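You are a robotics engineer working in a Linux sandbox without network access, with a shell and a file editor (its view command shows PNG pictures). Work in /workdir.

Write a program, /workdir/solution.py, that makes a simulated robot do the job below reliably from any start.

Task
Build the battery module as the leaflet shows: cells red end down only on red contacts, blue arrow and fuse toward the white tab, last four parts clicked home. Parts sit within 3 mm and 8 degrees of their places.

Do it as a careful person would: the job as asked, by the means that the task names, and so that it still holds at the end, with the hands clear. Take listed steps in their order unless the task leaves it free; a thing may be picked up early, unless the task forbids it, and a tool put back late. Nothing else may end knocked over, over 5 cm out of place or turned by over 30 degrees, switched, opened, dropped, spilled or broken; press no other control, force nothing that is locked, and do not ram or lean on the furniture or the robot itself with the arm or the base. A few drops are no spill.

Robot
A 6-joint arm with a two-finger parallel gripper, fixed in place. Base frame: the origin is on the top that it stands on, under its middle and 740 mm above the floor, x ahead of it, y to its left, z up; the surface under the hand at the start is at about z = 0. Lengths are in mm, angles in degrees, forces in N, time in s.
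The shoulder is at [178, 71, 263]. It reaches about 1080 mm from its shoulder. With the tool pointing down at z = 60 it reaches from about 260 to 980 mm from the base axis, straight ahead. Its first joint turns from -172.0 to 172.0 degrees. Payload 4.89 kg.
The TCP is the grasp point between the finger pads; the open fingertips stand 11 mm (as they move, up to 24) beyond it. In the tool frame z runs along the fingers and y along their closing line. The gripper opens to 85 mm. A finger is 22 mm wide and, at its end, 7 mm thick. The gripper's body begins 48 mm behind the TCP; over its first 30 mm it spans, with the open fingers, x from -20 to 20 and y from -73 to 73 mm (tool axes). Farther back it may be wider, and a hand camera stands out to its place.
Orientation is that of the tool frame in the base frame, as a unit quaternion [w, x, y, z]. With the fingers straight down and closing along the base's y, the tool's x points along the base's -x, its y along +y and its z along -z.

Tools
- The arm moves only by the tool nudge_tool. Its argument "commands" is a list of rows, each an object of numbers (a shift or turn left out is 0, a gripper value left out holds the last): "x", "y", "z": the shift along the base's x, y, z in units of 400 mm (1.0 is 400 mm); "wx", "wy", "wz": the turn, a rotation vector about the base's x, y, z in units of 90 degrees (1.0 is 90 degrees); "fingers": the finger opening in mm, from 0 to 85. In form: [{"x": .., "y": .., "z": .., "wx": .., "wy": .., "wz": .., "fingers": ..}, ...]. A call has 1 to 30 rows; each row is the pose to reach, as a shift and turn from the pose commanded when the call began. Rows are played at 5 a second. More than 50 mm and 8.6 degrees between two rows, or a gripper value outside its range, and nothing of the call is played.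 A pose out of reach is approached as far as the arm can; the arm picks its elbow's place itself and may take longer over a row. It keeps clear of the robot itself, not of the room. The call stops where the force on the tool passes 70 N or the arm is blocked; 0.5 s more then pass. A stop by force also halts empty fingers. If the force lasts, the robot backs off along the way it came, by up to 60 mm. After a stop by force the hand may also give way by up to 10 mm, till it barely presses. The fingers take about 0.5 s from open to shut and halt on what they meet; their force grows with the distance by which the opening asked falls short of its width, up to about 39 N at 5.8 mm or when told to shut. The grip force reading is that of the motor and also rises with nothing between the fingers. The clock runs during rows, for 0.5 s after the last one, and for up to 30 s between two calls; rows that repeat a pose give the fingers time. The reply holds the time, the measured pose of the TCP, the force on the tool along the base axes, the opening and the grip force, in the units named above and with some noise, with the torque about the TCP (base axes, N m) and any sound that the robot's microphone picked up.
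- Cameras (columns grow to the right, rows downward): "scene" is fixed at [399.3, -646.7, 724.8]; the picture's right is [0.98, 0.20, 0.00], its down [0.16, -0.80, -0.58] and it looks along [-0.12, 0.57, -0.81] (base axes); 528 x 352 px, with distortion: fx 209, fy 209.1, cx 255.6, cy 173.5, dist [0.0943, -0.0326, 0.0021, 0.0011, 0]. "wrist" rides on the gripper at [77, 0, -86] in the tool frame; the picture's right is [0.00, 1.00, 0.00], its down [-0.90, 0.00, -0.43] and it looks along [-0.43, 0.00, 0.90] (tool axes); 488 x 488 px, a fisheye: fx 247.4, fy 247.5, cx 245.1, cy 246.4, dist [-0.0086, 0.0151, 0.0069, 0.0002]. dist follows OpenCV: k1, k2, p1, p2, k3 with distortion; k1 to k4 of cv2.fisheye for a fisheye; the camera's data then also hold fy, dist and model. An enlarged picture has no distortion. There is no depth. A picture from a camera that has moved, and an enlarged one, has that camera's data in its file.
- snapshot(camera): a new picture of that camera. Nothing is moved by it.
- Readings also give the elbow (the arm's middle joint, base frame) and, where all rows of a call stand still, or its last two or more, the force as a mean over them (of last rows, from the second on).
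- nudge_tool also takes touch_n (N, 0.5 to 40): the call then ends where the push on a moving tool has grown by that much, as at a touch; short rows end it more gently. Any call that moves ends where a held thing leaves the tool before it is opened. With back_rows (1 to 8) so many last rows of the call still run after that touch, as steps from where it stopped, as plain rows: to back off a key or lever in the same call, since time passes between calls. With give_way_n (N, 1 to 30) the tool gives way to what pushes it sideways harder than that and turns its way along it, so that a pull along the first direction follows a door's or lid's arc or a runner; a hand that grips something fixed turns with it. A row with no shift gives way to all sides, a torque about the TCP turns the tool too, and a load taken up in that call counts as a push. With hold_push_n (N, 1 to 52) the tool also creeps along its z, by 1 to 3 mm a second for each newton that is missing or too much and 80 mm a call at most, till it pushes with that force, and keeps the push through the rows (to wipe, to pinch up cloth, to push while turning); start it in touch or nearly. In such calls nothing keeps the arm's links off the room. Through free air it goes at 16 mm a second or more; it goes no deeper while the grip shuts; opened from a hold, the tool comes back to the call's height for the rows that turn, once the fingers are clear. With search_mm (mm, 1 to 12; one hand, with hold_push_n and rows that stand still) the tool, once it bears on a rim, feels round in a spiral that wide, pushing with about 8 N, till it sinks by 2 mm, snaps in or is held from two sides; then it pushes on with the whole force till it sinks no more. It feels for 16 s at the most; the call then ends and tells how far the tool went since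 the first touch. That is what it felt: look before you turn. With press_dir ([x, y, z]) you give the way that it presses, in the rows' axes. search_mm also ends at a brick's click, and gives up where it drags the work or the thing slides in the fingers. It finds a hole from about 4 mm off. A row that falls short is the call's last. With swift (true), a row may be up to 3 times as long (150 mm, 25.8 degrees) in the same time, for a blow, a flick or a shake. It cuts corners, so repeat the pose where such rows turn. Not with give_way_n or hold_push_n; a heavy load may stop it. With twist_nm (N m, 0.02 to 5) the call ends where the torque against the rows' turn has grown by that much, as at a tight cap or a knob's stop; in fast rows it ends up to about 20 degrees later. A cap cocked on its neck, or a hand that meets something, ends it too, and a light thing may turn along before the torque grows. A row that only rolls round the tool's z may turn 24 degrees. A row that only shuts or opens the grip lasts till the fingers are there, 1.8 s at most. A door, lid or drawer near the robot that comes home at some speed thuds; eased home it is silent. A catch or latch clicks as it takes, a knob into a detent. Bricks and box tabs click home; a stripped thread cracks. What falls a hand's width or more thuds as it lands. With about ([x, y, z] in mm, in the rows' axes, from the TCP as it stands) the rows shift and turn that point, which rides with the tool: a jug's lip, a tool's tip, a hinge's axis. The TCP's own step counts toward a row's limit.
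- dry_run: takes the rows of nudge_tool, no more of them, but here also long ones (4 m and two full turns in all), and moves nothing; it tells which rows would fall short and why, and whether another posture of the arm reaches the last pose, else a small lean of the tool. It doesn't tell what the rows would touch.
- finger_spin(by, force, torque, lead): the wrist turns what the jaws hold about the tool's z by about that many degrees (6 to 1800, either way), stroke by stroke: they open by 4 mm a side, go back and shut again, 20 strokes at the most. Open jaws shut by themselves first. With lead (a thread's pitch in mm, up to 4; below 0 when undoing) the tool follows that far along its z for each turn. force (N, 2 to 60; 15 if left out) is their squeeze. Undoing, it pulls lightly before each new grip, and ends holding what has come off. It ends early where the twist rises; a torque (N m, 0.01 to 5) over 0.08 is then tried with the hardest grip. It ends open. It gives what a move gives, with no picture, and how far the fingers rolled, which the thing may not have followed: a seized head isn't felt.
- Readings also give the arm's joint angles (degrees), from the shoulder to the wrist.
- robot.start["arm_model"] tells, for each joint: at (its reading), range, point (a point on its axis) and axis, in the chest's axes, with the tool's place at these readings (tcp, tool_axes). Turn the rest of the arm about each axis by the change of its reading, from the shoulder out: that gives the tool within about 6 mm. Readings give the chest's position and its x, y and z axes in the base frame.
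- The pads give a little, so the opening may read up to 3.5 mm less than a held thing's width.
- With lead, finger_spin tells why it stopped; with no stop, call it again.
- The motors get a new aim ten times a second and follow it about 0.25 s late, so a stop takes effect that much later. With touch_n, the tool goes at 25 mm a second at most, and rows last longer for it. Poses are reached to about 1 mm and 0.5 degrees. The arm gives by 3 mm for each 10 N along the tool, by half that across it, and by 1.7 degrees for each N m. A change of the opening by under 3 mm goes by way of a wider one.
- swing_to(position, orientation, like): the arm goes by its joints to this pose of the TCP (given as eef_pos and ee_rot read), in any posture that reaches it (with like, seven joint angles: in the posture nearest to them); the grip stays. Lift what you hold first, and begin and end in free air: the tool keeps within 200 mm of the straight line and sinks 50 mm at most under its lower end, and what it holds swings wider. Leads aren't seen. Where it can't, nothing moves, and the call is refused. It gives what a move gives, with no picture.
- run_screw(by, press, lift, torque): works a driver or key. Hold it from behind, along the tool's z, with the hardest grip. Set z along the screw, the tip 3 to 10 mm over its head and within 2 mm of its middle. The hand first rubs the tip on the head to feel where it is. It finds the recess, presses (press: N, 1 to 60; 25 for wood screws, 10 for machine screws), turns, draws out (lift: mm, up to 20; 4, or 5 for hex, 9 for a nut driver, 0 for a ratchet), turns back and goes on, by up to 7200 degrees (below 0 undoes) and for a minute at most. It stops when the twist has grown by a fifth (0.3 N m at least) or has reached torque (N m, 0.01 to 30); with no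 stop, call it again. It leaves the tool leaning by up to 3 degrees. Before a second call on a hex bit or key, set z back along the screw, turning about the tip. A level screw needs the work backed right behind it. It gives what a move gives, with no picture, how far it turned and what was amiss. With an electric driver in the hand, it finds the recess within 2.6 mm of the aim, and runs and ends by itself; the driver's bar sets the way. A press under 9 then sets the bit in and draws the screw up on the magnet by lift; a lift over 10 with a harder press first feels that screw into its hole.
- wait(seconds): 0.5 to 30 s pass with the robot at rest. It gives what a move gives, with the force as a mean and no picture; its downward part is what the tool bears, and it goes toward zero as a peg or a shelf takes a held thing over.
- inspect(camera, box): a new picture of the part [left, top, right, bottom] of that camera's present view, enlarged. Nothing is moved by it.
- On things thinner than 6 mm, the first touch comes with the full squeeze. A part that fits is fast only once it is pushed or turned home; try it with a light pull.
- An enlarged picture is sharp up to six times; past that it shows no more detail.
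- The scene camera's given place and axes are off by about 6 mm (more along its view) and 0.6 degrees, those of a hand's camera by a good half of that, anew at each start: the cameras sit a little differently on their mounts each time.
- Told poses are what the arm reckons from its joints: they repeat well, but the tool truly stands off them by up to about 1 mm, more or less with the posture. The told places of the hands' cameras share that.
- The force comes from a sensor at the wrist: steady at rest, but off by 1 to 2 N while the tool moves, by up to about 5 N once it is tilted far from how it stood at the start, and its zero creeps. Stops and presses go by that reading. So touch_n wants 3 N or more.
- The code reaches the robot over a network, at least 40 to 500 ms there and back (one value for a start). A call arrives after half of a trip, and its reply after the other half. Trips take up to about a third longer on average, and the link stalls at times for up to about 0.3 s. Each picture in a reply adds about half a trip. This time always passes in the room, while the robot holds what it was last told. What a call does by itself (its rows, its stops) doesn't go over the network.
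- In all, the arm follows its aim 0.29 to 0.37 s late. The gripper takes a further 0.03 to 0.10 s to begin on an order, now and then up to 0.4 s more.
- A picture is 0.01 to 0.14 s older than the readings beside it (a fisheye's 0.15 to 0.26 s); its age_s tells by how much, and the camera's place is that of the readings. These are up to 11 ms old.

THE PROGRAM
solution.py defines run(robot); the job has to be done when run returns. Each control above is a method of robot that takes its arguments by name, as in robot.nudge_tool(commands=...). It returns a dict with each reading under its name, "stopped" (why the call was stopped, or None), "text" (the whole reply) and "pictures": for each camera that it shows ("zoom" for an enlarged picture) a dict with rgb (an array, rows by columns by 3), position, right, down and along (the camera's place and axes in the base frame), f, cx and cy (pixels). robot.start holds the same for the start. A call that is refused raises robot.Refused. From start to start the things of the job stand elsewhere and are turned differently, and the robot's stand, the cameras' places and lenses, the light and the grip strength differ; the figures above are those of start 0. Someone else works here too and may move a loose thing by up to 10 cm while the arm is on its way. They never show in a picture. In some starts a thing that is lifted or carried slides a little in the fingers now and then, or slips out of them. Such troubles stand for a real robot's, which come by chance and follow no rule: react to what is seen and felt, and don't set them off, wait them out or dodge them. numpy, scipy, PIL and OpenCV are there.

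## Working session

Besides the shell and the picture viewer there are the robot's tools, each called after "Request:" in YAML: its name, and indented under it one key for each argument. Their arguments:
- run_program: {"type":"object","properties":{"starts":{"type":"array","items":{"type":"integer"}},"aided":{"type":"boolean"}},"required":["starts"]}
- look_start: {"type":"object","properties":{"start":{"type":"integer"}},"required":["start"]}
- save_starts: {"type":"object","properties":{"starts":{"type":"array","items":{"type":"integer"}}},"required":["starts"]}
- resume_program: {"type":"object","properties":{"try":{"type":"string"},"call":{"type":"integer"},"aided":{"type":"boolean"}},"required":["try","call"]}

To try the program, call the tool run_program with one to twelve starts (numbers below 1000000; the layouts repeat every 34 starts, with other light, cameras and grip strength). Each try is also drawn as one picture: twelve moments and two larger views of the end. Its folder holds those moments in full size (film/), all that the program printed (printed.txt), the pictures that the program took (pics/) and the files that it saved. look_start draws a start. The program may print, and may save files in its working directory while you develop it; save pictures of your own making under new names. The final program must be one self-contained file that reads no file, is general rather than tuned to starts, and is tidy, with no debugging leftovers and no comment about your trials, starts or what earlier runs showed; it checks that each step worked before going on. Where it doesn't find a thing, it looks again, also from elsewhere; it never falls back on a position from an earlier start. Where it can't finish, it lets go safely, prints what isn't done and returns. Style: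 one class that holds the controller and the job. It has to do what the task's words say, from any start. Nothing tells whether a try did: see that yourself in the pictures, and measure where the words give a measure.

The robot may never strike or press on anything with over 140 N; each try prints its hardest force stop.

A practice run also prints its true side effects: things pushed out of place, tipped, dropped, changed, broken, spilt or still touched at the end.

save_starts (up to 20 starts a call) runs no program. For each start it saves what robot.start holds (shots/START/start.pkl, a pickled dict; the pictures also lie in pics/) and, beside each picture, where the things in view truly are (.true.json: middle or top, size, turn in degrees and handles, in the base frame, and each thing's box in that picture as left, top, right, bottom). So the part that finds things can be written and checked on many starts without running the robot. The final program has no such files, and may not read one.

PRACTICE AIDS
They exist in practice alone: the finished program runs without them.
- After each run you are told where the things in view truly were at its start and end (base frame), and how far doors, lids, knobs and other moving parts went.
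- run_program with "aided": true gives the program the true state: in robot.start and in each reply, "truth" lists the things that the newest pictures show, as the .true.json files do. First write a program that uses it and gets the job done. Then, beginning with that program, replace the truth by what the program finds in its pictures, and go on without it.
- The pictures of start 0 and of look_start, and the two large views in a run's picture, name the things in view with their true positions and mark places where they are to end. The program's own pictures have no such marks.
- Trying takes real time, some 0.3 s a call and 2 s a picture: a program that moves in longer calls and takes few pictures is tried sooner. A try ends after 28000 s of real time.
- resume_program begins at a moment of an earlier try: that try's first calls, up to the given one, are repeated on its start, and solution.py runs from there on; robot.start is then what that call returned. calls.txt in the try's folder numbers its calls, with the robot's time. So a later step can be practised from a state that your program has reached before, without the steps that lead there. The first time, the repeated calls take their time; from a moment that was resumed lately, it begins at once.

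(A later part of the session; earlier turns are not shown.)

Request:
run_program:
  starts: [500,501,502,503,504,505,506,507,508,509,510,511]

```text
start 500: the program ran to its end; ended at 954 s after 537 calls; force stops 0; side effects: none; picture: runs/057_start500/film.png
truly, at the start (base frame, mm): green battery cell middle [971.0, -388.0, 33.0], turned 112.0 degrees; green battery cell middle [816.0, -128.0, 39.0], turned 126.0 degrees; green battery cell middle [766.0, -113.0, 39.0], turned 149.0 degrees; green battery cell middle [445.0, -221.0, 33.0], turned -39.0 degrees; green battery cell middle [857.0, -82.0, 39.0], turned -165.0 degrees; green battery cell middle [807.0, -67.0, 39.0], turned -142.0 degrees; green battery cell middle [758.0, -52.0, 39.0], turned -119.0 degrees; bus plate middle [515.0, -103.0, 27.0], turned -48.0 degrees; spacer sleeve middle [262.0, -337.0, 13.0], turned 91.0 degrees; guard board middle [379.0, -67.0, 10.0], turned 153.0 degrees; retainer cap middle [384.0, -165.0, 9.0], turned -135.0 degrees; orange fuse middle [189.0, -209.0, 5.0], turned -4.0 degrees; module case middle [790.0, -364.0, 68.0], turned 137.0 degrees; module lid middle [164.0, -324.0, 7.0], turned 139.0 degrees
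truly, at the end (base frame, mm): module case middle [550.0, -260.0, 92.0], turned 125.0 degrees; module lid middle [550.0, -260.0, 161.0], turned -180.0 degrees; contact base middle [550.0, -257.0, 22.0], turned -180.0 degrees; board rest middle [400.0, -310.0, 5.0], turned 180.0 degrees; fuse block middle [295.0, -245.0, 9.0], turned 180.0 degrees; module leaflet middle [478.0, -613.0, 133.0], turned -178.0 degrees; cell rack middle [799.0, -94.0, 9.0], turned 163.0 degrees
The module is built.

start 501: the program ran to its end; ended at 852 s after 510 calls; force stops 0; side effects: none; picture: runs/057_start501/film.png
truly, at the start (base frame, mm): green battery cell middle [828.0, -131.0, 33.0], turned 152.0 degrees; green battery cell middle [805.0, -274.0, 39.0], turned 138.0 degrees; green battery cell middle [753.0, -269.0, 39.0], turned 161.0 degrees; green battery cell middle [706.0, -352.0, 33.0], turned 34.0 degrees; green battery cell middle [836.0, -220.0, 39.0], turned -153.0 degrees; green battery cell middle [784.0, -216.0, 39.0], turned -130.0 degrees; green battery cell middle [676.0, -104.0, 33.0], turned 72.0 degrees; bus plate middle [471.0, -101.0, 27.0], turned -153.0 degrees; spacer sleeve middle [419.0, -209.0, 13.0], turned -84.0 degrees; guard board middle [348.0, -103.0, 10.0], turned 88.0 degrees; retainer cap middle [395.0, 56.0, 9.0], turned 120.0 degrees; orange fuse middle [295.0, -182.0, 5.0], turned 40.0 degrees; module case middle [512.0, -390.0, 68.0], turned -111.0 degrees; module lid middle [216.0, -349.0, 7.0], turned 144.0 degrees; module leaflet middle [434.0, -565.0, 133.0], turned -179.0 degrees; fuse block middle [295.0, -245.0, 9.0], turned 180.0 degrees
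truly, at the end (base frame, mm): module case middle [549.0, -261.0, 92.0], turned -96.0 degrees; module lid middle [549.0, -261.0, 161.0], turned 180.0 degrees; contact base middle [550.0, -257.0, 22.0], turned 180.0 degrees; board rest middle [400.0, -310.0, 5.0], turned 180.0 degrees; cell rack middle [781.0, -244.0, 9.0], turned 175.0 degrees; fuse block middle [295.0, -245.0, 9.0], turned 180.0 degrees; module leaflet middle [434.0, -565.0, 133.0], turned -179.0 degrees
The module is built.

start 502: the program ran to its end; ended at 1148 s after 719 calls; force stops 0; side effects: none; picture: runs/057_start502/film.png
truly, at the start (base frame, mm): green battery cell middle [914.0, -271.0, 33.0], turned -115.0 degrees; green battery cell middle [786.0, -326.0, 39.0], turned 138.0 degrees; green battery cell middle [734.0, -322.0, 39.0], turned 161.0 degrees; green battery cell middle [612.0, -332.0, 33.0], turned -135.0 degrees; green battery cell middle [817.0, -273.0, 39.0], turned -153.0 degrees; green battery cell middle [645.0, -146.0, 33.0], turned -23.0 degrees; green battery cell middle [713.0, -264.0, 39.0], turned -107.0 degrees; bus plate middle [394.0, -176.0, 27.0], turned -31.0 degrees; spacer sleeve middle [166.0, -378.0, 13.0], turned 172.0 degrees; guard board middle [518.0, -449.0, 10.0], turned 120.0 degrees; retainer cap middle [229.0, -158.0, 9.0], turned 32.0 degrees; orange fuse middle [242.0, -220.0, 5.0], turned 143.0 degrees; module case middle [812.0, -439.0, 68.0], turned -159.0 degrees; module lid middle [271.0, -463.0, 7.0], turned 158.0 degrees; contact base middle [500.0, -306.0, 22.0], turned 180.0 degrees; board rest middle [350.0, -360.0, 5.0], turned 180.0 degrees
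truly, at the end (base frame, mm): module case middle [501.0, -310.0, 92.0], turned -172.0 degrees; module lid middle [501.0, -310.0, 161.0], turned 180.0 degrees; contact base middle [501.0, -307.0, 22.0], turned 180.0 degrees; board rest middle [350.0, -360.0, 5.0], turned 180.0 degrees; module leaflet middle [567.0, -628.0, 133.0], turned 180.0 degrees; fuse block middle [245.0, -295.0, 9.0], turned 180.0 degrees; cell rack middle [763.0, -297.0, 9.0], turned 175.0 degrees
Trouble: the cell has left the fingers.
Trouble: the cell did not come down on the table.
Trouble: there is no clear way.
Trouble: there is no clear way.
Trouble: there is no clear way.
Trouble: there is no clear way.
Trouble: there is no clear way.
Trouble: there is no clear way.
Trouble: there is no clear way.
Trouble: there is no clear way.
Trouble: there is no clear way.
Trouble: there is no clear way.
Trouble: there is no clear way.
Trouble: there is no clear way.
Trouble: there is no clear way.
Trouble: the cell has left the fingers.
The module is built.

start 503: the program ran to its end; ended at 918 s after 605 calls; force stops 0; side effects: none; picture: runs/057_start503/film.png
truly, at the start (base frame, mm): green battery cell middle [763.0, -390.0, 33.0], turned 7.0 degrees; green battery cell middle [702.0, -401.0, 33.0], turned 108.0 degrees; green battery cell middle [557.0, -447.0, 33.0], turned 164.0 degrees; green battery cell middle [454.0, -448.0, 33.0], turned 94.0 degrees; green battery cell middle [682.0, -59.0, 33.0], turned 55.0 degrees; green battery cell middle [621.0, -73.0, 33.0], turned -171.0 degrees; green battery cell middle [512.0, -268.0, 13.0], turned 90.0 degrees; bus plate middle [258.0, -217.0, 27.0], turned -177.0 degrees; spacer sleeve middle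 [288.0, -77.0, 13.0], turned 161.0 degrees; guard board middle [385.0, -140.0, 10.0], turned -30.0 degrees; retainer cap middle [157.0, -161.0, 9.0], turned 163.0 degrees; orange fuse middle [171.0, -219.0, 5.0], turned -106.0 degrees; module case middle [537.0, -155.0, 68.0], turned 86.0 degrees; module lid middle [113.0, -460.0, 7.0], turned -59.0 degrees; contact base middle [400.0, -306.0, 22.0], turned 180.0 degrees; board rest middle [250.0, -360.0, 5.0], turned 180.0 degrees
truly, at the end (base frame, mm): module case middle [400.0, -310.0, 92.0], turned 44.0 degrees; module lid middle [400.0, -310.0, 161.0], turned 0.0 degrees; contact base middle [400.0, -307.0, 22.0], turned 180.0 degrees; board rest middle [250.0, -360.0, 5.0], turned 180.0 degrees; fuse block middle [145.0, -295.0, 9.0], turned 180.0 degrees; cell rack middle [650.0, -275.0, 9.0], turned -180.0 degrees; module leaflet middle [320.0, -665.0, 133.0], turned -180.0 degrees
Trouble: the case has been moved.
Trouble: the fingers met something on the way to the sleeve.
The module is built.

start 504: the program ran to its end; ended at 824 s after 556 calls; force stops 0; side effects: none; picture: runs/057_start504/film.png
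truly, at the start (base frame, mm): green battery cell middle [539.0, -20.0, 33.0], turned -35.0 degrees; green battery cell middle [401.0, -26.0, 39.0], turned -101.0 degrees; green battery cell middle [424.0, -72.0, 39.0], turned -78.0 degrees; green battery cell middle [751.0, -143.0, 33.0], turned -143.0 degrees; green battery cell middle [339.0, -28.0, 39.0], turned -32.0 degrees; green battery cell middle [362.0, -74.0, 39.0], turned -9.0 degrees; green battery cell middle [597.0, -88.0, 33.0], turned 48.0 degrees; bus plate middle [465.0, -261.0, 27.0], turned 96.0 degrees; spacer sleeve middle [644.0, -387.0, 13.0], turned -176.0 degrees; guard board middle [877.0, -283.0, 10.0], turned 53.0 degrees; retainer cap middle [537.0, -315.0, 9.0], turned 123.0 degrees; orange fuse middle [633.0, -490.0, 5.0], turned -131.0 degrees; module case middle [503.0, 134.0, 68.0], turned 26.0 degrees; module lid middle [1025.0, -274.0, 7.0], turned -33.0 degrees; cell rack middle [387.0, -62.0, 9.0], turned -64.0 degrees
truly, at the end (base frame, mm): module case middle [643.0, -206.0, 92.0], turned -6.0 degrees; module lid middle [643.0, -206.0, 161.0], turned -45.0 degrees; contact base middle [640.0, -208.0, 22.0], turned -45.0 degrees; board rest middle [785.0, -276.0, 5.0], turned -45.0 degrees; fuse block middle [813.0, -396.0, 9.0], turned -45.0 degrees; module leaflet middle [877.0, 41.0, 133.0], turned -38.0 degrees; cell rack middle [387.0, -62.0, 9.0], turned -63.0 degrees
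The module is built.

start 505: the program ran to its end; ended at 899 s after 545 calls; force stops 0; side effects: none; picture: runs/057_start505/film.png
truly, at the start (base frame, mm): green battery cell middle [916.0, -403.0, 33.0], turned -107.0 degrees; green battery cell middle [799.0, -255.0, 39.0], turned 160.0 degrees; green battery cell middle [652.0, -460.0, 33.0], turned -135.0 degrees; green battery cell middle [479.0, -468.0, 33.0], turned -64.0 degrees; green battery cell middle [807.0, -194.0, 39.0], turned -131.0 degrees; green battery cell middle [757.0, -209.0, 39.0], turned -108.0 degrees; green battery cell middle [544.0, -177.0, 33.0], turned -135.0 degrees; bus plate middle [301.0, -217.0, 27.0], turned -5.0 degrees; spacer sleeve middle [493.0, -109.0, 13.0], turned 33.0 degrees; guard board middle [392.0, -383.0, 19.0], turned 116.0 degrees; retainer cap middle [142.0, -462.0, 9.0], turned 15.0 degrees; orange fuse middle [75.0, -290.0, 5.0], turned -65.0 degrees; module case middle [765.0, -401.0, 68.0], turned -54.0 degrees; module lid middle [221.0, -391.0, 7.0], turned 178.0 degrees; contact base middle [500.0, -306.0, 22.0], turned 180.0 degrees; board rest middle [350.0, -360.0, 5.0], turned 180.0 degrees
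truly, at the end (base frame, mm): module case middle [501.0, -310.0, 92.0], turned -57.0 degrees; module lid middle [501.0, -310.0, 161.0], turned 180.0 degrees; contact base middle [500.0, -307.0, 22.0], turned -180.0 degrees; board rest middle [350.0, -360.0, 5.0], turned 180.0 degrees; module leaflet middle [463.0, -628.0, 133.0], turned -173.0 degrees; fuse block middle [245.0, -295.0, 9.0], turned 180.0 degrees; cell rack middle [766.0, -235.0, 9.0], turned -163.0 degrees
The module is built.

start 506: the program ran to its end; ended at 801 s after 564 calls; force stops 0; side effects: none; picture: runs/057_start506/film.png
truly, at the start (base frame, mm): green battery cell middle [994.0, -278.0, 33.0], turned 10.0 degrees; green battery cell middle [876.0, -303.0, 39.0], turned 143.0 degrees; green battery cell middle [763.0, -454.0, 33.0], turned -178.0 degrees; green battery cell middle [702.0, -202.0, 33.0], turned -44.0 degrees; green battery cell middle [902.0, -247.0, 39.0], turned -148.0 degrees; green battery cell middle [850.0, -247.0, 39.0], turned -125.0 degrees; green battery cell middle [789.0, -185.0, 13.0], turned 2.0 degrees; bus plate middle [564.0, -166.0, 27.0], turned 25.0 degrees; spacer sleeve middle [443.0, -485.0, 13.0], turned -176.0 degrees; guard board middle [621.0, -449.0, 10.0], turned -120.0 degrees; retainer cap middle [303.0, -167.0, 9.0], turned 17.0 degrees; orange fuse middle [262.0, -402.0, 5.0], turned -31.0 degrees; module case middle [961.0, -404.0, 68.0], turned -60.0 degrees; module lid middle [320.0, -607.0, 7.0], turned 128.0 degrees; contact base middle [600.0, -306.0, 22.0], turned 180.0 degrees; fuse block middle [345.0, -295.0, 9.0], turned 180.0 degrees
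truly, at the end (base frame, mm): module case middle [600.0, -310.0, 92.0], turned -89.0 degrees; module lid middle [600.0, -310.0, 161.0], turned 180.0 degrees; contact base middle [600.0, -307.0, 22.0], turned -180.0 degrees; board rest middle [450.0, -360.0, 5.0], turned 180.0 degrees; fuse block middle [345.0, -295.0, 9.0], turned 180.0 degrees; cell rack middle [850.0, -275.0, 9.0], turned -180.0 degrees; module leaflet middle [670.0, -634.0, 133.0], turned -179.0 degrees
The module is built.

start 507: the program ran to its end; ended at 770 s after 547 calls; force stops 0; side effects: none; picture: runs/057_start507/film.png
truly, at the start (base frame, mm): green battery cell middle [793.0, -518.0, 33.0], turned 172.0 degrees; green battery cell middle [695.0, -358.0, 33.0], turned -114.0 degrees; green battery cell middle [732.0, -243.0, 39.0], turned -176.0 degrees; green battery cell middle [573.0, -450.0, 33.0], turned -165.0 degrees; green battery cell middle [789.0, -165.0, 39.0], turned -130.0 degrees; green battery cell middle [740.0, -181.0, 39.0], turned -107.0 degrees; green battery cell middle [690.0, -197.0, 39.0], turned -84.0 degrees; bus plate middle [407.0, -164.0, 27.0], turned 176.0 degrees; spacer sleeve middle [339.0, -290.0, 13.0], turned -97.0 degrees; guard board middle [382.0, -471.0, 10.0], turned 137.0 degrees; retainer cap middle [307.0, -73.0, 9.0], turned -70.0 degrees; orange fuse middle [305.0, -161.0, 5.0], turned 57.0 degrees; module case middle [716.0, -441.0, 68.0], turned 5.0 degrees; module lid middle [60.0, -388.0, 7.0], turned 118.0 degrees; fuse block middle [245.0, -295.0, 9.0], turned 180.0 degrees; board rest middle [350.0, -360.0, 5.0], turned 180.0 degrees
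truly, at the end (base frame, mm): module case middle [500.0, -310.0, 92.0], turned 5.0 degrees; module lid middle [500.0, -310.0, 161.0], turned 180.0 degrees; contact base middle [500.0, -307.0, 22.0], turned 180.0 degrees; board rest middle [350.0, -360.0, 5.0], turned 180.0 degrees; fuse block middle [245.0, -295.0, 9.0], turned 180.0 degrees; cell rack middle [748.0, -208.0, 9.0], turned -162.0 degrees; module leaflet middle [474.0, -658.0, 133.0], turned -175.0 degrees
The module is built.

start 508: the program ran to its end; ended at 816 s after 549 calls; force stops 0; side effects: none; picture: runs/057_start508/film.png
truly, at the start (base frame, mm): green battery cell middle [1006.0, -257.0, 33.0], turned -38.0 degrees; green battery cell middle [860.0, -260.0, 39.0], turned 140.0 degrees; green battery cell middle [808.0, -257.0, 39.0], turned 163.0 degrees; green battery cell middle [503.0, -359.0, 33.0], turned 5.0 degrees; green battery cell middle [900.0, -82.0, 33.0], turned 4.0 degrees; green battery cell middle [836.0, -203.0, 39.0], turned -128.0 degrees; green battery cell middle [785.0, -200.0, 39.0], turned -105.0 degrees; bus plate middle [641.0, -95.0, 27.0], turned -42.0 degrees; spacer sleeve middle [333.0, -477.0, 13.0], turned -59.0 degrees; guard board middle [550.0, -457.0, 10.0], turned -140.0 degrees; retainer cap middle [450.0, -133.0, 9.0], turned -171.0 degrees; orange fuse middle [415.0, -206.0, 5.0], turned 24.0 degrees; module case middle [765.0, -422.0, 68.0], turned 173.0 degrees; module lid middle [224.0, -158.0, 7.0], turned -75.0 degrees; board rest middle [450.0, -310.0, 5.0], turned 180.0 degrees; fuse block middle [345.0, -245.0, 9.0], turned 180.0 degrees
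truly, at the end (base frame, mm): module case middle [600.0, -260.0, 92.0], turned 170.0 degrees; module lid middle [600.0, -261.0, 162.0], turned 0.0 degrees; contact base middle [600.0, -257.0, 22.0], turned 180.0 degrees; board rest middle [450.0, -310.0, 5.0], turned 180.0 degrees; cell rack middle [835.0, -231.0, 9.0], turned 177.0 degrees; fuse block middle [345.0, -245.0, 9.0], turned 180.0 degrees; module leaflet middle [560.0, -627.0, 133.0], turned 179.0 degrees
Trouble: the fingers missed the sleeve.
The module is built.

start 509: the program ran to its end; ended at 728 s after 512 calls; force stops 0; side effects: none; picture: runs/057_start509/film.png
truly, at the start (base frame, mm): green battery cell middle [803.0, -271.0, 39.0], turned -129.0 degrees; green battery cell middle [727.0, -308.0, 39.0], turned 143.0 degrees; green battery cell middle [635.0, -430.0, 33.0], turned 21.0 degrees; green battery cell middle [608.0, -373.0, 13.0], turned -88.0 degrees; green battery cell middle [771.0, -176.0, 13.0], turned -178.0 degrees; green battery cell middle [705.0, -56.0, 33.0], turned 71.0 degrees; green battery cell middle [649.0, -252.0, 39.0], turned -102.0 degrees; bus plate middle [471.0, -116.0, 27.0], turned -50.0 degrees; spacer sleeve middle [361.0, -106.0, 13.0], turned -159.0 degrees; guard board middle [322.0, -353.0, 18.0], turned 88.0 degrees; retainer cap middle [272.0, -221.0, 9.0], turned -123.0 degrees; orange fuse middle [101.0, -264.0, 5.0], turned -67.0 degrees; module case middle [465.0, -453.0, 68.0], turned -147.0 degrees; module lid middle [192.0, -458.0, 7.0], turned 14.0 degrees; contact base middle [500.0, -306.0, 22.0], turned 180.0 degrees; board rest middle [346.0, -380.0, 5.0], turned 180.0 degrees
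truly, at the end (base frame, mm): module case middle [500.0, -310.0, 92.0], turned -134.0 degrees; module lid middle [500.0, -310.0, 161.0], turned 0.0 degrees; contact base middle [500.0, -307.0, 22.0], turned 180.0 degrees; board rest middle [346.0, -380.0, 5.0], turned 179.0 degrees; cell rack middle [701.0, -280.0, 9.0], turned -180.0 degrees; fuse block middle [245.0, -295.0, 9.0], turned 180.0 degrees; module leaflet middle [561.0, -649.0, 133.0], turned 179.0 degrees
The module is built.

start 510: the program ran to its end; ended at 1274 s after 644 calls; force stops 0; side effects: none; picture: runs/057_start510/film.png
truly, at the start (base frame, mm): green battery cell middle [849.0, -414.0, 33.0], turned 20.0 degrees; green battery cell middle [705.0, -135.0, 39.0], turned 153.0 degrees; green battery cell middle [559.0, -341.0, 33.0], turned -110.0 degrees; green battery cell middle [426.0, -375.0, 33.0], turned -34.0 degrees; green battery cell middle [721.0, -75.0, 39.0], turned -138.0 degrees; green battery cell middle [669.0, -84.0, 39.0], turned -115.0 degrees; green battery cell middle [618.0, -93.0, 39.0], turned -92.0 degrees; bus plate middle [288.0, -94.0, 27.0], turned -65.0 degrees; spacer sleeve middle [379.0, -119.0, 13.0], turned 22.0 degrees; guard board middle [303.0, -393.0, 10.0], turned 107.0 degrees; retainer cap middle [120.0, -272.0, 9.0], turned 162.0 degrees; orange fuse middle [273.0, -219.0, 5.0], turned 128.0 degrees; module case middle [585.0, -448.0, 68.0], turned -93.0 degrees; module lid middle [168.0, -379.0, 7.0], turned -84.0 degrees; cell rack middle [674.0, -112.0, 9.0], turned -170.0 degrees; contact base middle [450.0, -256.0, 22.0], turned 180.0 degrees
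truly, at the end (base frame, mm): module case middle [450.0, -260.0, 92.0], turned -88.0 degrees; module lid middle [450.0, -260.0, 161.0], turned 0.0 degrees; contact base middle [450.0, -257.0, 22.0], turned -180.0 degrees; board rest middle [300.0, -310.0, 5.0], turned 180.0 degrees; fuse block middle [195.0, -245.0, 9.0], turned 180.0 degrees; cell rack middle [674.0, -112.0, 9.0], turned -170.0 degrees; module leaflet middle [292.0, -576.0, 133.0], turned 179.0 degrees
Trouble: the cell has left the fingers.
Trouble: the cell has left the fingers.
Trouble: the case is not where it was seen.
The module is built.

start 511: the program ran to its end; ended at 745 s after 536 calls; force stops 0; side effects: none; picture: runs/057_start511/film.png
truly, at the start (base frame, mm): green battery cell middle [389.0, -804.0, 33.0], turned -119.0 degrees; green battery cell middle [358.0, -662.0, 33.0], turned 171.0 degrees; green battery cell middle [282.0, -746.0, 33.0], turned 31.0 degrees; green battery cell middle [388.0, -585.0, 33.0], turned -27.0 degrees; green battery cell middle [573.0, -695.0, 39.0], turned 163.0 degrees; green battery cell middle [539.0, -656.0, 39.0], turned -174.0 degrees; green battery cell middle [543.0, -570.0, 13.0], turned 135.0 degrees; bus plate middle [337.0, -332.0, 27.0], turned -77.0 degrees; spacer sleeve middle [-12.0, -263.0, 13.0], turned 44.0 degrees; guard board middle [433.0, -444.0, 10.0], turned 57.0 degrees; retainer cap middle [159.0, -555.0, 9.0], turned -173.0 degrees; orange fuse middle [215.0, -289.0, 5.0], turned 10.0 degrees; module case middle [225.0, -688.0, 68.0], turned -56.0 degrees; module lid middle [18.0, -406.0, 7.0], turned -142.0 degrees; contact base middle [278.0, -500.0, 22.0], turned 135.0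 degrees; board rest middle [134.0, -431.0, 5.0], turned 135.0 degrees
truly, at the end (base frame, mm): module case middle [276.0, -502.0, 92.0], turned -42.0 degrees; module lid middle [276.0, -502.0, 161.0], turned -45.0 degrees; contact base middle [278.0, -499.0, 22.0], turned 135.0 degrees; board rest middle [134.0, -431.0, 5.0], turned 135.0 degrees; fuse block middle [106.0, -311.0, 9.0], turned 135.0 degrees; module leaflet middle [36.0, -750.0, 133.0], turned 134.0 degrees; cell rack middle [517.0, -674.0, 9.0], turned 131.0 degrees
The module is built.
```

```bash
cd /workdir && cmp solution.py /tmp/final_v2.py && python3 dev/t_inside.py 057 "{500:(550,-260,180),501:(550,-260,180),502:(501,-310,180),503:(400,-310,180),504:(643,-206,-45),505:(500,-310,180),506:(600,-310,180),507:(500,-310,180),508:(600,-260,180),509:(500,-310,180),510:(450,-260,180),511:(276,-502,135)}"; ls -la dev/m.png; cat runs/057_start502/printed.txt
```

```text
-rw-r--r-- 1 agent agent 1789490 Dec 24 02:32 dev/m.png
Trouble: the cell has left the fingers.
Trouble: the cell did not come down on the table.
Trouble: there is no clear way.
Trouble: there is no clear way.
Trouble: there is no clear way.
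Trouble: there is no clear way.
Trouble: there is no clear way.
Trouble: there is no clear way.
Trouble: there is no clear way.
Trouble: there is no clear way.
Trouble: there is no clear way.
Trouble: there is no clear way.
Trouble: there is no clear way.
Trouble: there is no clear way.
Trouble: there is no clear way.
Trouble: the cell has left the fingers.
The module is built.
```

View /workdir/dev/m.png

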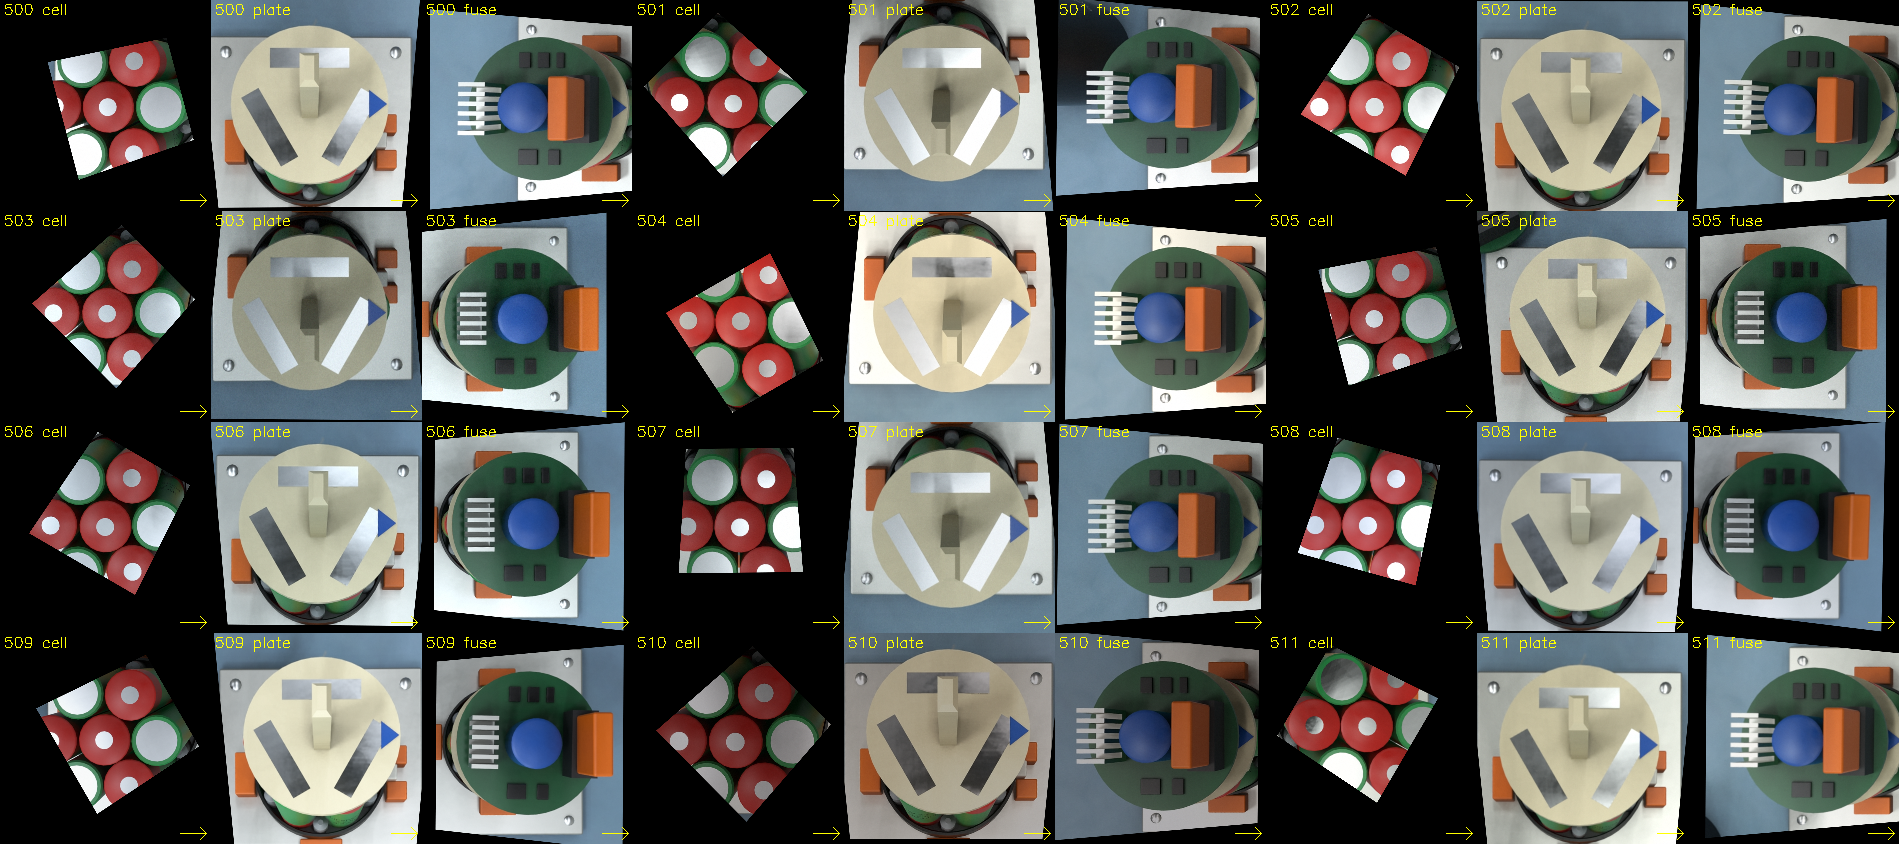

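```bash
cd /workdir && ls runs/057_start502 | head; wc -l runs/057_start502/calls.txt; grep -n "no clear way" solution.py; sed -n 1,140p solution.py
```

```text
calls.txt
film
film.png
pics
printed.txt
solution.py
719 runs/057_start502/calls.txt
1173:        raise RuntimeError("there is no clear way")
"""Builds the battery module of the leaflet with one arm and its hand camera.

Lengths are in mm, angles in degrees.  A pose is a 4 x 4 matrix.  A part's own frame has its
origin under its middle, z up and x toward the white tab, as the part sits in the module.
"""
import itertools
from collections import Counter
from types import SimpleNamespace as Record

import cv2
import numpy as np
from scipy.optimize import least_squares
from scipy.spatial.transform import Rotation


# ---------------------------------------------------------------- poses

def shift(x=0.0, y=0.0, z=0.0):
    pose = np.eye(4)
    pose[:3, 3] = x, y, z
    return pose


def turn(x=0.0, y=0.0, z=0.0):
    """The pose of a rotation vector."""
    pose = np.eye(4)
    pose[:3, :3] = cv2.Rodrigues(np.radians([x, y, z]))[0]
    return pose


def rotation_vector(pose):
    return Rotation.from_matrix(pose[:3, :3]).as_rotvec(degrees=True)


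def inverse(pose):
    back = np.eye(4)
    back[:3, :3] = pose[:3, :3].T
    back[:3, 3] = -pose[:3, :3].T @ pose[:3, 3]
    return back


def carry(pose, points):
    return np.asarray(points, float) @ pose[:3, :3].T + pose[:3, 3]


def unit(vectors):
    return vectors / np.maximum(np.linalg.norm(vectors, axis=-1, keepdims=True), 1e-9)


def bearing(vector):
    return float(np.degrees(np.arctan2(vector[1], vector[0])))


def wrap(angle):
    return (angle + 180.0) % 360.0 - 180.0


def polar(radius, angle):
    return radius * np.array([np.cos(np.radians(angle)), np.sin(np.radians(angle))])


def standing(x, y, z=0.0, yaw=0.0):
    return shift(x, y, z) @ turn(z=yaw)


def hand(x, y, z, yaw, lean=0.0):
    """A tool pose whose camera faces along yaw; a lean above 0 lowers the camera's side."""
    return standing(x, y, z, yaw) @ turn(y=180.0 - lean)


def spot(pose):
    return pose[:3, 3].copy()


def apart(a, b):
    """The distance between two poses, seen from above."""
    return float(np.linalg.norm(a[:2, 3] - b[:2, 3]))


def tilt(pose):
    return float(np.degrees(np.arccos(np.clip(pose[2, 2], -1.0, 1.0))))


def upright(pose):
    """The pose with its z set plumb by the least turn."""
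    axis = unit(np.cross(pose[:3, 2], [0.0, 0.0, 1.0]))
    level = turn(*(axis * tilt(pose))) @ pose
    level[:3, 3] = pose[:3, 3]
    return level


# ---------------------------------------------------------------- the parts, as convex solids and flat marks

def circle(radius, z, at=(0, 0), corners=36):
    return np.array([[*(polar(radius, a) + at), z] for a in np.linspace(0, 360, corners, endpoint=False)])


def rectangle(x0, x1, y0, y1, z):
    return np.array([[x0, y0, z], [x1, y0, z], [x1, y1, z], [x0, y1, z]], float)


def prism(lower, top, drawn=True):
    upper = lower * [1, 1, 0] + [0, 0, top]
    sides = unit(np.roll(lower, -1, axis=0) - lower)[:, [1, 0, 2]] * [1, -1, 0]
    low, high = lower.min(axis=0), upper.max(axis=0)
    return Record(lower=lower, upper=upper, round=len(lower) > 4, drawn=drawn,
                  middle=(low + high) / 2, half=(high - low) / 2,
                  normals=np.vstack([sides, [0, 0, 1], [0, 0, -1]]),
                  offsets=np.append(np.sum(sides * lower, axis=1), [top, -lower[0, 2]]))


def disc(radius, z0, z1, at=(0, 0), drawn=True):
    return prism(circle(radius, z0, at, 36 if radius > 6 else 12), z1, drawn)


def block(x0, x1, y0, y1, z0, z1, drawn=True):
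    return prism(rectangle(x0, x1, y0, y1, z0), z1, drawn)


def shape_of(solids, marks=(), spacing=2.0, paint=(), period=0):
    """paint holds (colour, points); the shape looks the same after a turn by period, 0 if it is round."""
    return Record(solids=solids, marks=marks, spacing=spacing, paint=paint, period=period,
                  height=max(solid.upper[0, 2] for solid in solids))


def distance(solids, points):
    """From each point to the nearest of the solids; below 0 inside."""
    nearest = np.full(points.shape[:-1], np.inf)
    for solid in solids:
        off = np.abs(points - solid.middle)
        if solid.round:
            off = np.stack([np.hypot(off[..., 0], off[..., 1]), off[..., 2]], axis=-1) - solid.half[1:]
        else:
            off = off - solid.half
        nearest = np.minimum(nearest, np.linalg.norm(np.maximum(off, 0), axis=-1) + np.minimum(off.max(axis=-1), 0))
    return nearest


CONTACT_Z, RIM_Z, PITCH, RACK_Z, LABEL_Z = 16.0, 24.0, 27.0, 6.0, 40.0
POCKETS = [polar(PITCH, angle) for angle in range(0, 360, 60)] + [np.zeros(2)]
```

```bash
cd /workdir && cut -c1-170 runs/057_start502/calls.txt | head -330
```

```text
1 1.8 s nudge_tool
2 1.8 s snapshot
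3 3.6 s dry_run
4 7.3 s nudge_tool
5 7.4 s snapshot
6 7.5 s dry_run
7 9.8 s nudge_tool
8 9.9 s snapshot
9 9.9 s dry_run
10 12.3 s nudge_tool
11 12.3 s snapshot
12 17.6 s dry_run
13 21.3 s nudge_tool
14 21.4 s inspect
15 21.5 s dry_run
16 25.0 s nudge_tool
17 25.1 s inspect
18 25.2 s dry_run
19 28.9 s nudge_tool
20 29.1 s inspect
21 29.2 s dry_run
22 32.9 s nudge_tool
23 33.0 s inspect
24 39.1 s dry_run
25 40.8 s nudge_tool
26 40.8 s snapshot
27 41.0 s inspect
28 42.1 s dry_run
29 43.6 s nudge_tool
30 43.7 s inspect
31 45.2 s nudge_tool
32 48.5 s nudge_tool
33 50.0 s nudge_tool
34 51.8 s nudge_tool
35 51.9 s dry_run
36 54.4 s nudge_tool
37 54.4 s inspect
38 56.5 s nudge_tool
39 59.4 s nudge_tool
40 60.5 s nudge_tool
41 62.0 s nudge_tool
42 63.6 s nudge_tool
43 63.6 s dry_run
44 65.2 s nudge_tool
45 65.2 s inspect
46 65.9 s dry_run
47 68.2 s nudge_tool
48 68.2 s snapshot
49 68.4 s inspect
50 69.5 s dry_run
51 71.0 s nudge_tool
52 71.0 s inspect
53 73.3 s nudge_tool
54 76.6 s nudge_tool
55 78.1 s nudge_tool
56 79.8 s nudge_tool
57 80.0 s dry_run
58 83.1 s nudge_tool
59 83.2 s inspect
60 85.2 s nudge_tool
61 88.1 s nudge_tool
62 89.2 s nudge_tool
63 90.8 s nudge_tool
64 92.3 s nudge_tool
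65 92.4 s dry_run
66 93.9 s nudge_tool
67 93.9 s inspect
68 94.5 s dry_run
69 96.8 s nudge_tool
70 96.9 s snapshot
71 97.1 s inspect
72 98.4 s dry_run
73 99.9 s nudge_tool
74 100.0 s inspect
75 101.5 s nudge_tool
76 104.9 s nudge_tool
77 106.4 s nudge_tool
78 108.1 s nudge_tool
79 108.2 s dry_run
80 110.9 s nudge_tool
81 111.0 s inspect
82 113.0 s nudge_tool
83 115.9 s nudge_tool
84 117.0 s nudge_tool
85 118.5 s nudge_tool
86 120.0 s nudge_tool
87 120.1 s dry_run
88 121.6 s nudge_tool
89 121.6 s inspect
90 122.4 s dry_run
91 124.6 s nudge_tool
92 124.6 s snapshot
93 124.8 s inspect
94 125.5 s dry_run
95 127.0 s nudge_tool
96 127.0 s inspect
97 128.6 s nudge_tool
98 131.9 s nudge_tool
99 133.4 s nudge_tool
100 135.2 s nudge_tool
101 138.8 s dry_run
102 142.1 s nudge_tool
103 142.1 s snapshot
104 142.3 s inspect
105 145.4 s nudge_tool
106 147.4 s nudge_tool
107 148.9 s nudge_tool
108 151.8 s nudge_tool
109 153.4 s nudge_tool
110 157.5 s nudge_tool
111 157.5 s inspect
112 161.2 s nudge_tool
113 163.3 s nudge_tool
114 164.9 s nudge_tool
115 168.8 s nudge_tool
116 170.3 s nudge_tool
117 174.9 s nudge_tool
118 175.0 s inspect
119 177.3 s nudge_tool
120 179.3 s nudge_tool
121 180.9 s nudge_tool
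122 182.4 s nudge_tool
123 184.2 s nudge_tool
124 184.4 s dry_run
125 187.5 s nudge_tool
126 187.5 s snapshot
127 187.7 s inspect
128 188.7 s dry_run
129 190.2 s nudge_tool
130 190.2 s inspect
131 191.9 s nudge_tool
132 195.2 s nudge_tool
133 196.7 s nudge_tool
134 198.4 s nudge_tool
135 199.3 s nudge_tool
136 199.4 s dry_run
137 203.1 s nudge_tool
138 203.2 s snapshot
139 203.2 s dry_run
140 205.8 s nudge_tool
141 205.8 s snapshot
142 205.9 s dry_run
143 209.9 s nudge_tool
144 209.9 s snapshot
145 214.6 s dry_run
146 217.7 s nudge_tool
147 217.8 s snapshot
148 218.0 s inspect
149 219.1 s dry_run
150 221.1 s nudge_tool
151 221.1 s inspect
152 222.7 s nudge_tool
153 225.8 s nudge_tool
154 227.3 s nudge_tool
155 229.1 s nudge_tool
156 229.2 s dry_run
157 231.3 s nudge_tool
158 231.3 s inspect
159 233.7 s nudge_tool
160 238.0 s nudge_tool
161 239.1 s nudge_tool
162 240.6 s nudge_tool
163 242.3 s nudge_tool
164 242.4 s dry_run
165 243.7 s nudge_tool
166 243.8 s inspect
167 244.6 s dry_run
168 247.1 s nudge_tool
169 247.2 s snapshot
170 247.4 s inspect
171 248.1 s dry_run
172 250.1 s nudge_tool
173 250.1 s inspect
174 251.7 s nudge_tool
175 255.0 s nudge_tool
176 256.6 s nudge_tool
177 258.3 s nudge_tool
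178 261.2 s dry_run
179 265.1 s nudge_tool
180 265.1 s snapshot
181 265.2 s inspect
182 268.5 s nudge_tool
183 270.4 s nudge_tool
184 272.2 s nudge_tool
185 275.1 s nudge_tool
186 276.6 s nudge_tool
187 280.7 s nudge_tool
188 280.8 s inspect
189 284.6 s nudge_tool
190 286.5 s nudge_tool
191 288.0 s nudge_tool
192 291.8 s nudge_tool
193 293.3 s nudge_tool
194 297.8 s nudge_tool
195 297.8 s inspect
196 300.7 s nudge_tool
197 302.9 s nudge_tool
198 304.8 s nudge_tool
199 316.9 s nudge_tool
200 317.0 s dry_run
201 319.7 s nudge_tool
202 319.8 s snapshot
203 319.9 s dry_run
204 322.2 s nudge_tool
205 322.2 s snapshot
206 322.4 s dry_run
207 325.0 s nudge_tool
208 325.0 s snapshot
209 339.7 s nudge_tool
210 350.8 s nudge_tool
211 350.9 s dry_run
212 352.4 s nudge_tool
213 352.4 s snapshot
214 352.6 s dry_run
215 355.1 s nudge_tool
216 355.1 s snapshot
217 355.3 s dry_run
218 357.4 s nudge_tool
219 357.4 s snapshot
220 372.5 s nudge_tool
221 384.1 s nudge_tool
222 384.2 s dry_run
223 385.9 s nudge_tool
224 386.0 s snapshot
225 386.1 s dry_run
226 388.6 s nudge_tool
227 388.7 s snapshot
228 388.8 s dry_run
229 391.1 s nudge_tool
230 391.1 s snapshot
231 394.7 s dry_run
232 396.8 s nudge_tool
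233 396.9 s snapshot
234 397.0 s dry_run
235 399.1 s nudge_tool
236 399.1 s snapshot
237 414.3 s nudge_tool
238 425.7 s nudge_tool
239 425.8 s dry_run
240 427.7 s nudge_tool
241 427.8 s snapshot
242 427.9 s dry_run
243 430.4 s nudge_tool
244 430.4 s snapshot
245 430.6 s dry_run
246 434.3 s nudge_tool
247 434.3 s snapshot
248 437.9 s dry_run
249 440.4 s nudge_tool
250 440.4 s snapshot
251 440.6 s dry_run
252 442.9 s nudge_tool
253 442.9 s snapshot
254 458.1 s nudge_tool
255 469.7 s nudge_tool
256 469.8 s dry_run
257 471.9 s nudge_tool
258 472.0 s snapshot
259 472.1 s dry_run
260 474.2 s nudge_tool
261 474.2 s snapshot
262 474.4 s dry_run
263 477.1 s nudge_tool
264 477.1 s snapshot
265 480.3 s dry_run
266 482.2 s nudge_tool
267 482.3 s snapshot
268 482.4 s dry_run
269 485.1 s nudge_tool
270 485.1 s snapshot
271 489.2 s dry_run
272 491.1 s nudge_tool
273 491.1 s snapshot
274 491.2 s dry_run
275 493.2 s nudge_tool
276 493.2 s snapshot
277 509.1 s nudge_tool
278 519.8 s nudge_tool
279 519.9 s dry_run
280 521.8 s nudge_tool
281 521.8 s snapshot
282 522.0 s dry_run
283 524.1 s nudge_tool
284 524.1 s snapshot
285 524.2 s dry_run
286 528.0 s nudge_tool
287 528.0 s snapshot
288 531.6 s dry_run
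289 533.5 s nudge_tool
290 533.6 s snapshot
291 533.7 s dry_run
292 536.6 s nudge_tool
293 536.7 s snapshot
294 540.6 s dry_run
295 542.9 s nudge_tool
296 542.9 s snapshot
297 543.0 s dry_run
298 545.9 s nudge_tool
299 546.0 s snapshot
300 561.6 s nudge_tool
301 573.0 s nudge_tool
302 573.1 s dry_run
303 575.0 s nudge_tool
304 575.0 s snapshot
305 575.1 s dry_run
306 577.2 s nudge_tool
307 577.3 s snapshot
308 577.4 s dry_run
309 581.5 s nudge_tool
310 581.6 s snapshot
311 585.2 s dry_run
312 587.9 s nudge_tool
313 587.9 s snapshot
314 588.0 s dry_run
315 590.5 s nudge_tool
316 590.6 s snapshot
317 594.0 s dry_run
318 596.4 s nudge_tool
319 598.3 s nudge_tool
320 598.4 s dry_run
321 600.1 s nudge_tool
322 600.2 s snapshot
323 600.3 s dry_run
324 602.6 s nudge_tool
325 602.6 s snapshot
326 602.7 s dry_run
327 605.1 s nudge_tool
328 605.1 s snapshot
329 608.3 s dry_run
330 610.2 s nudge_tool
```

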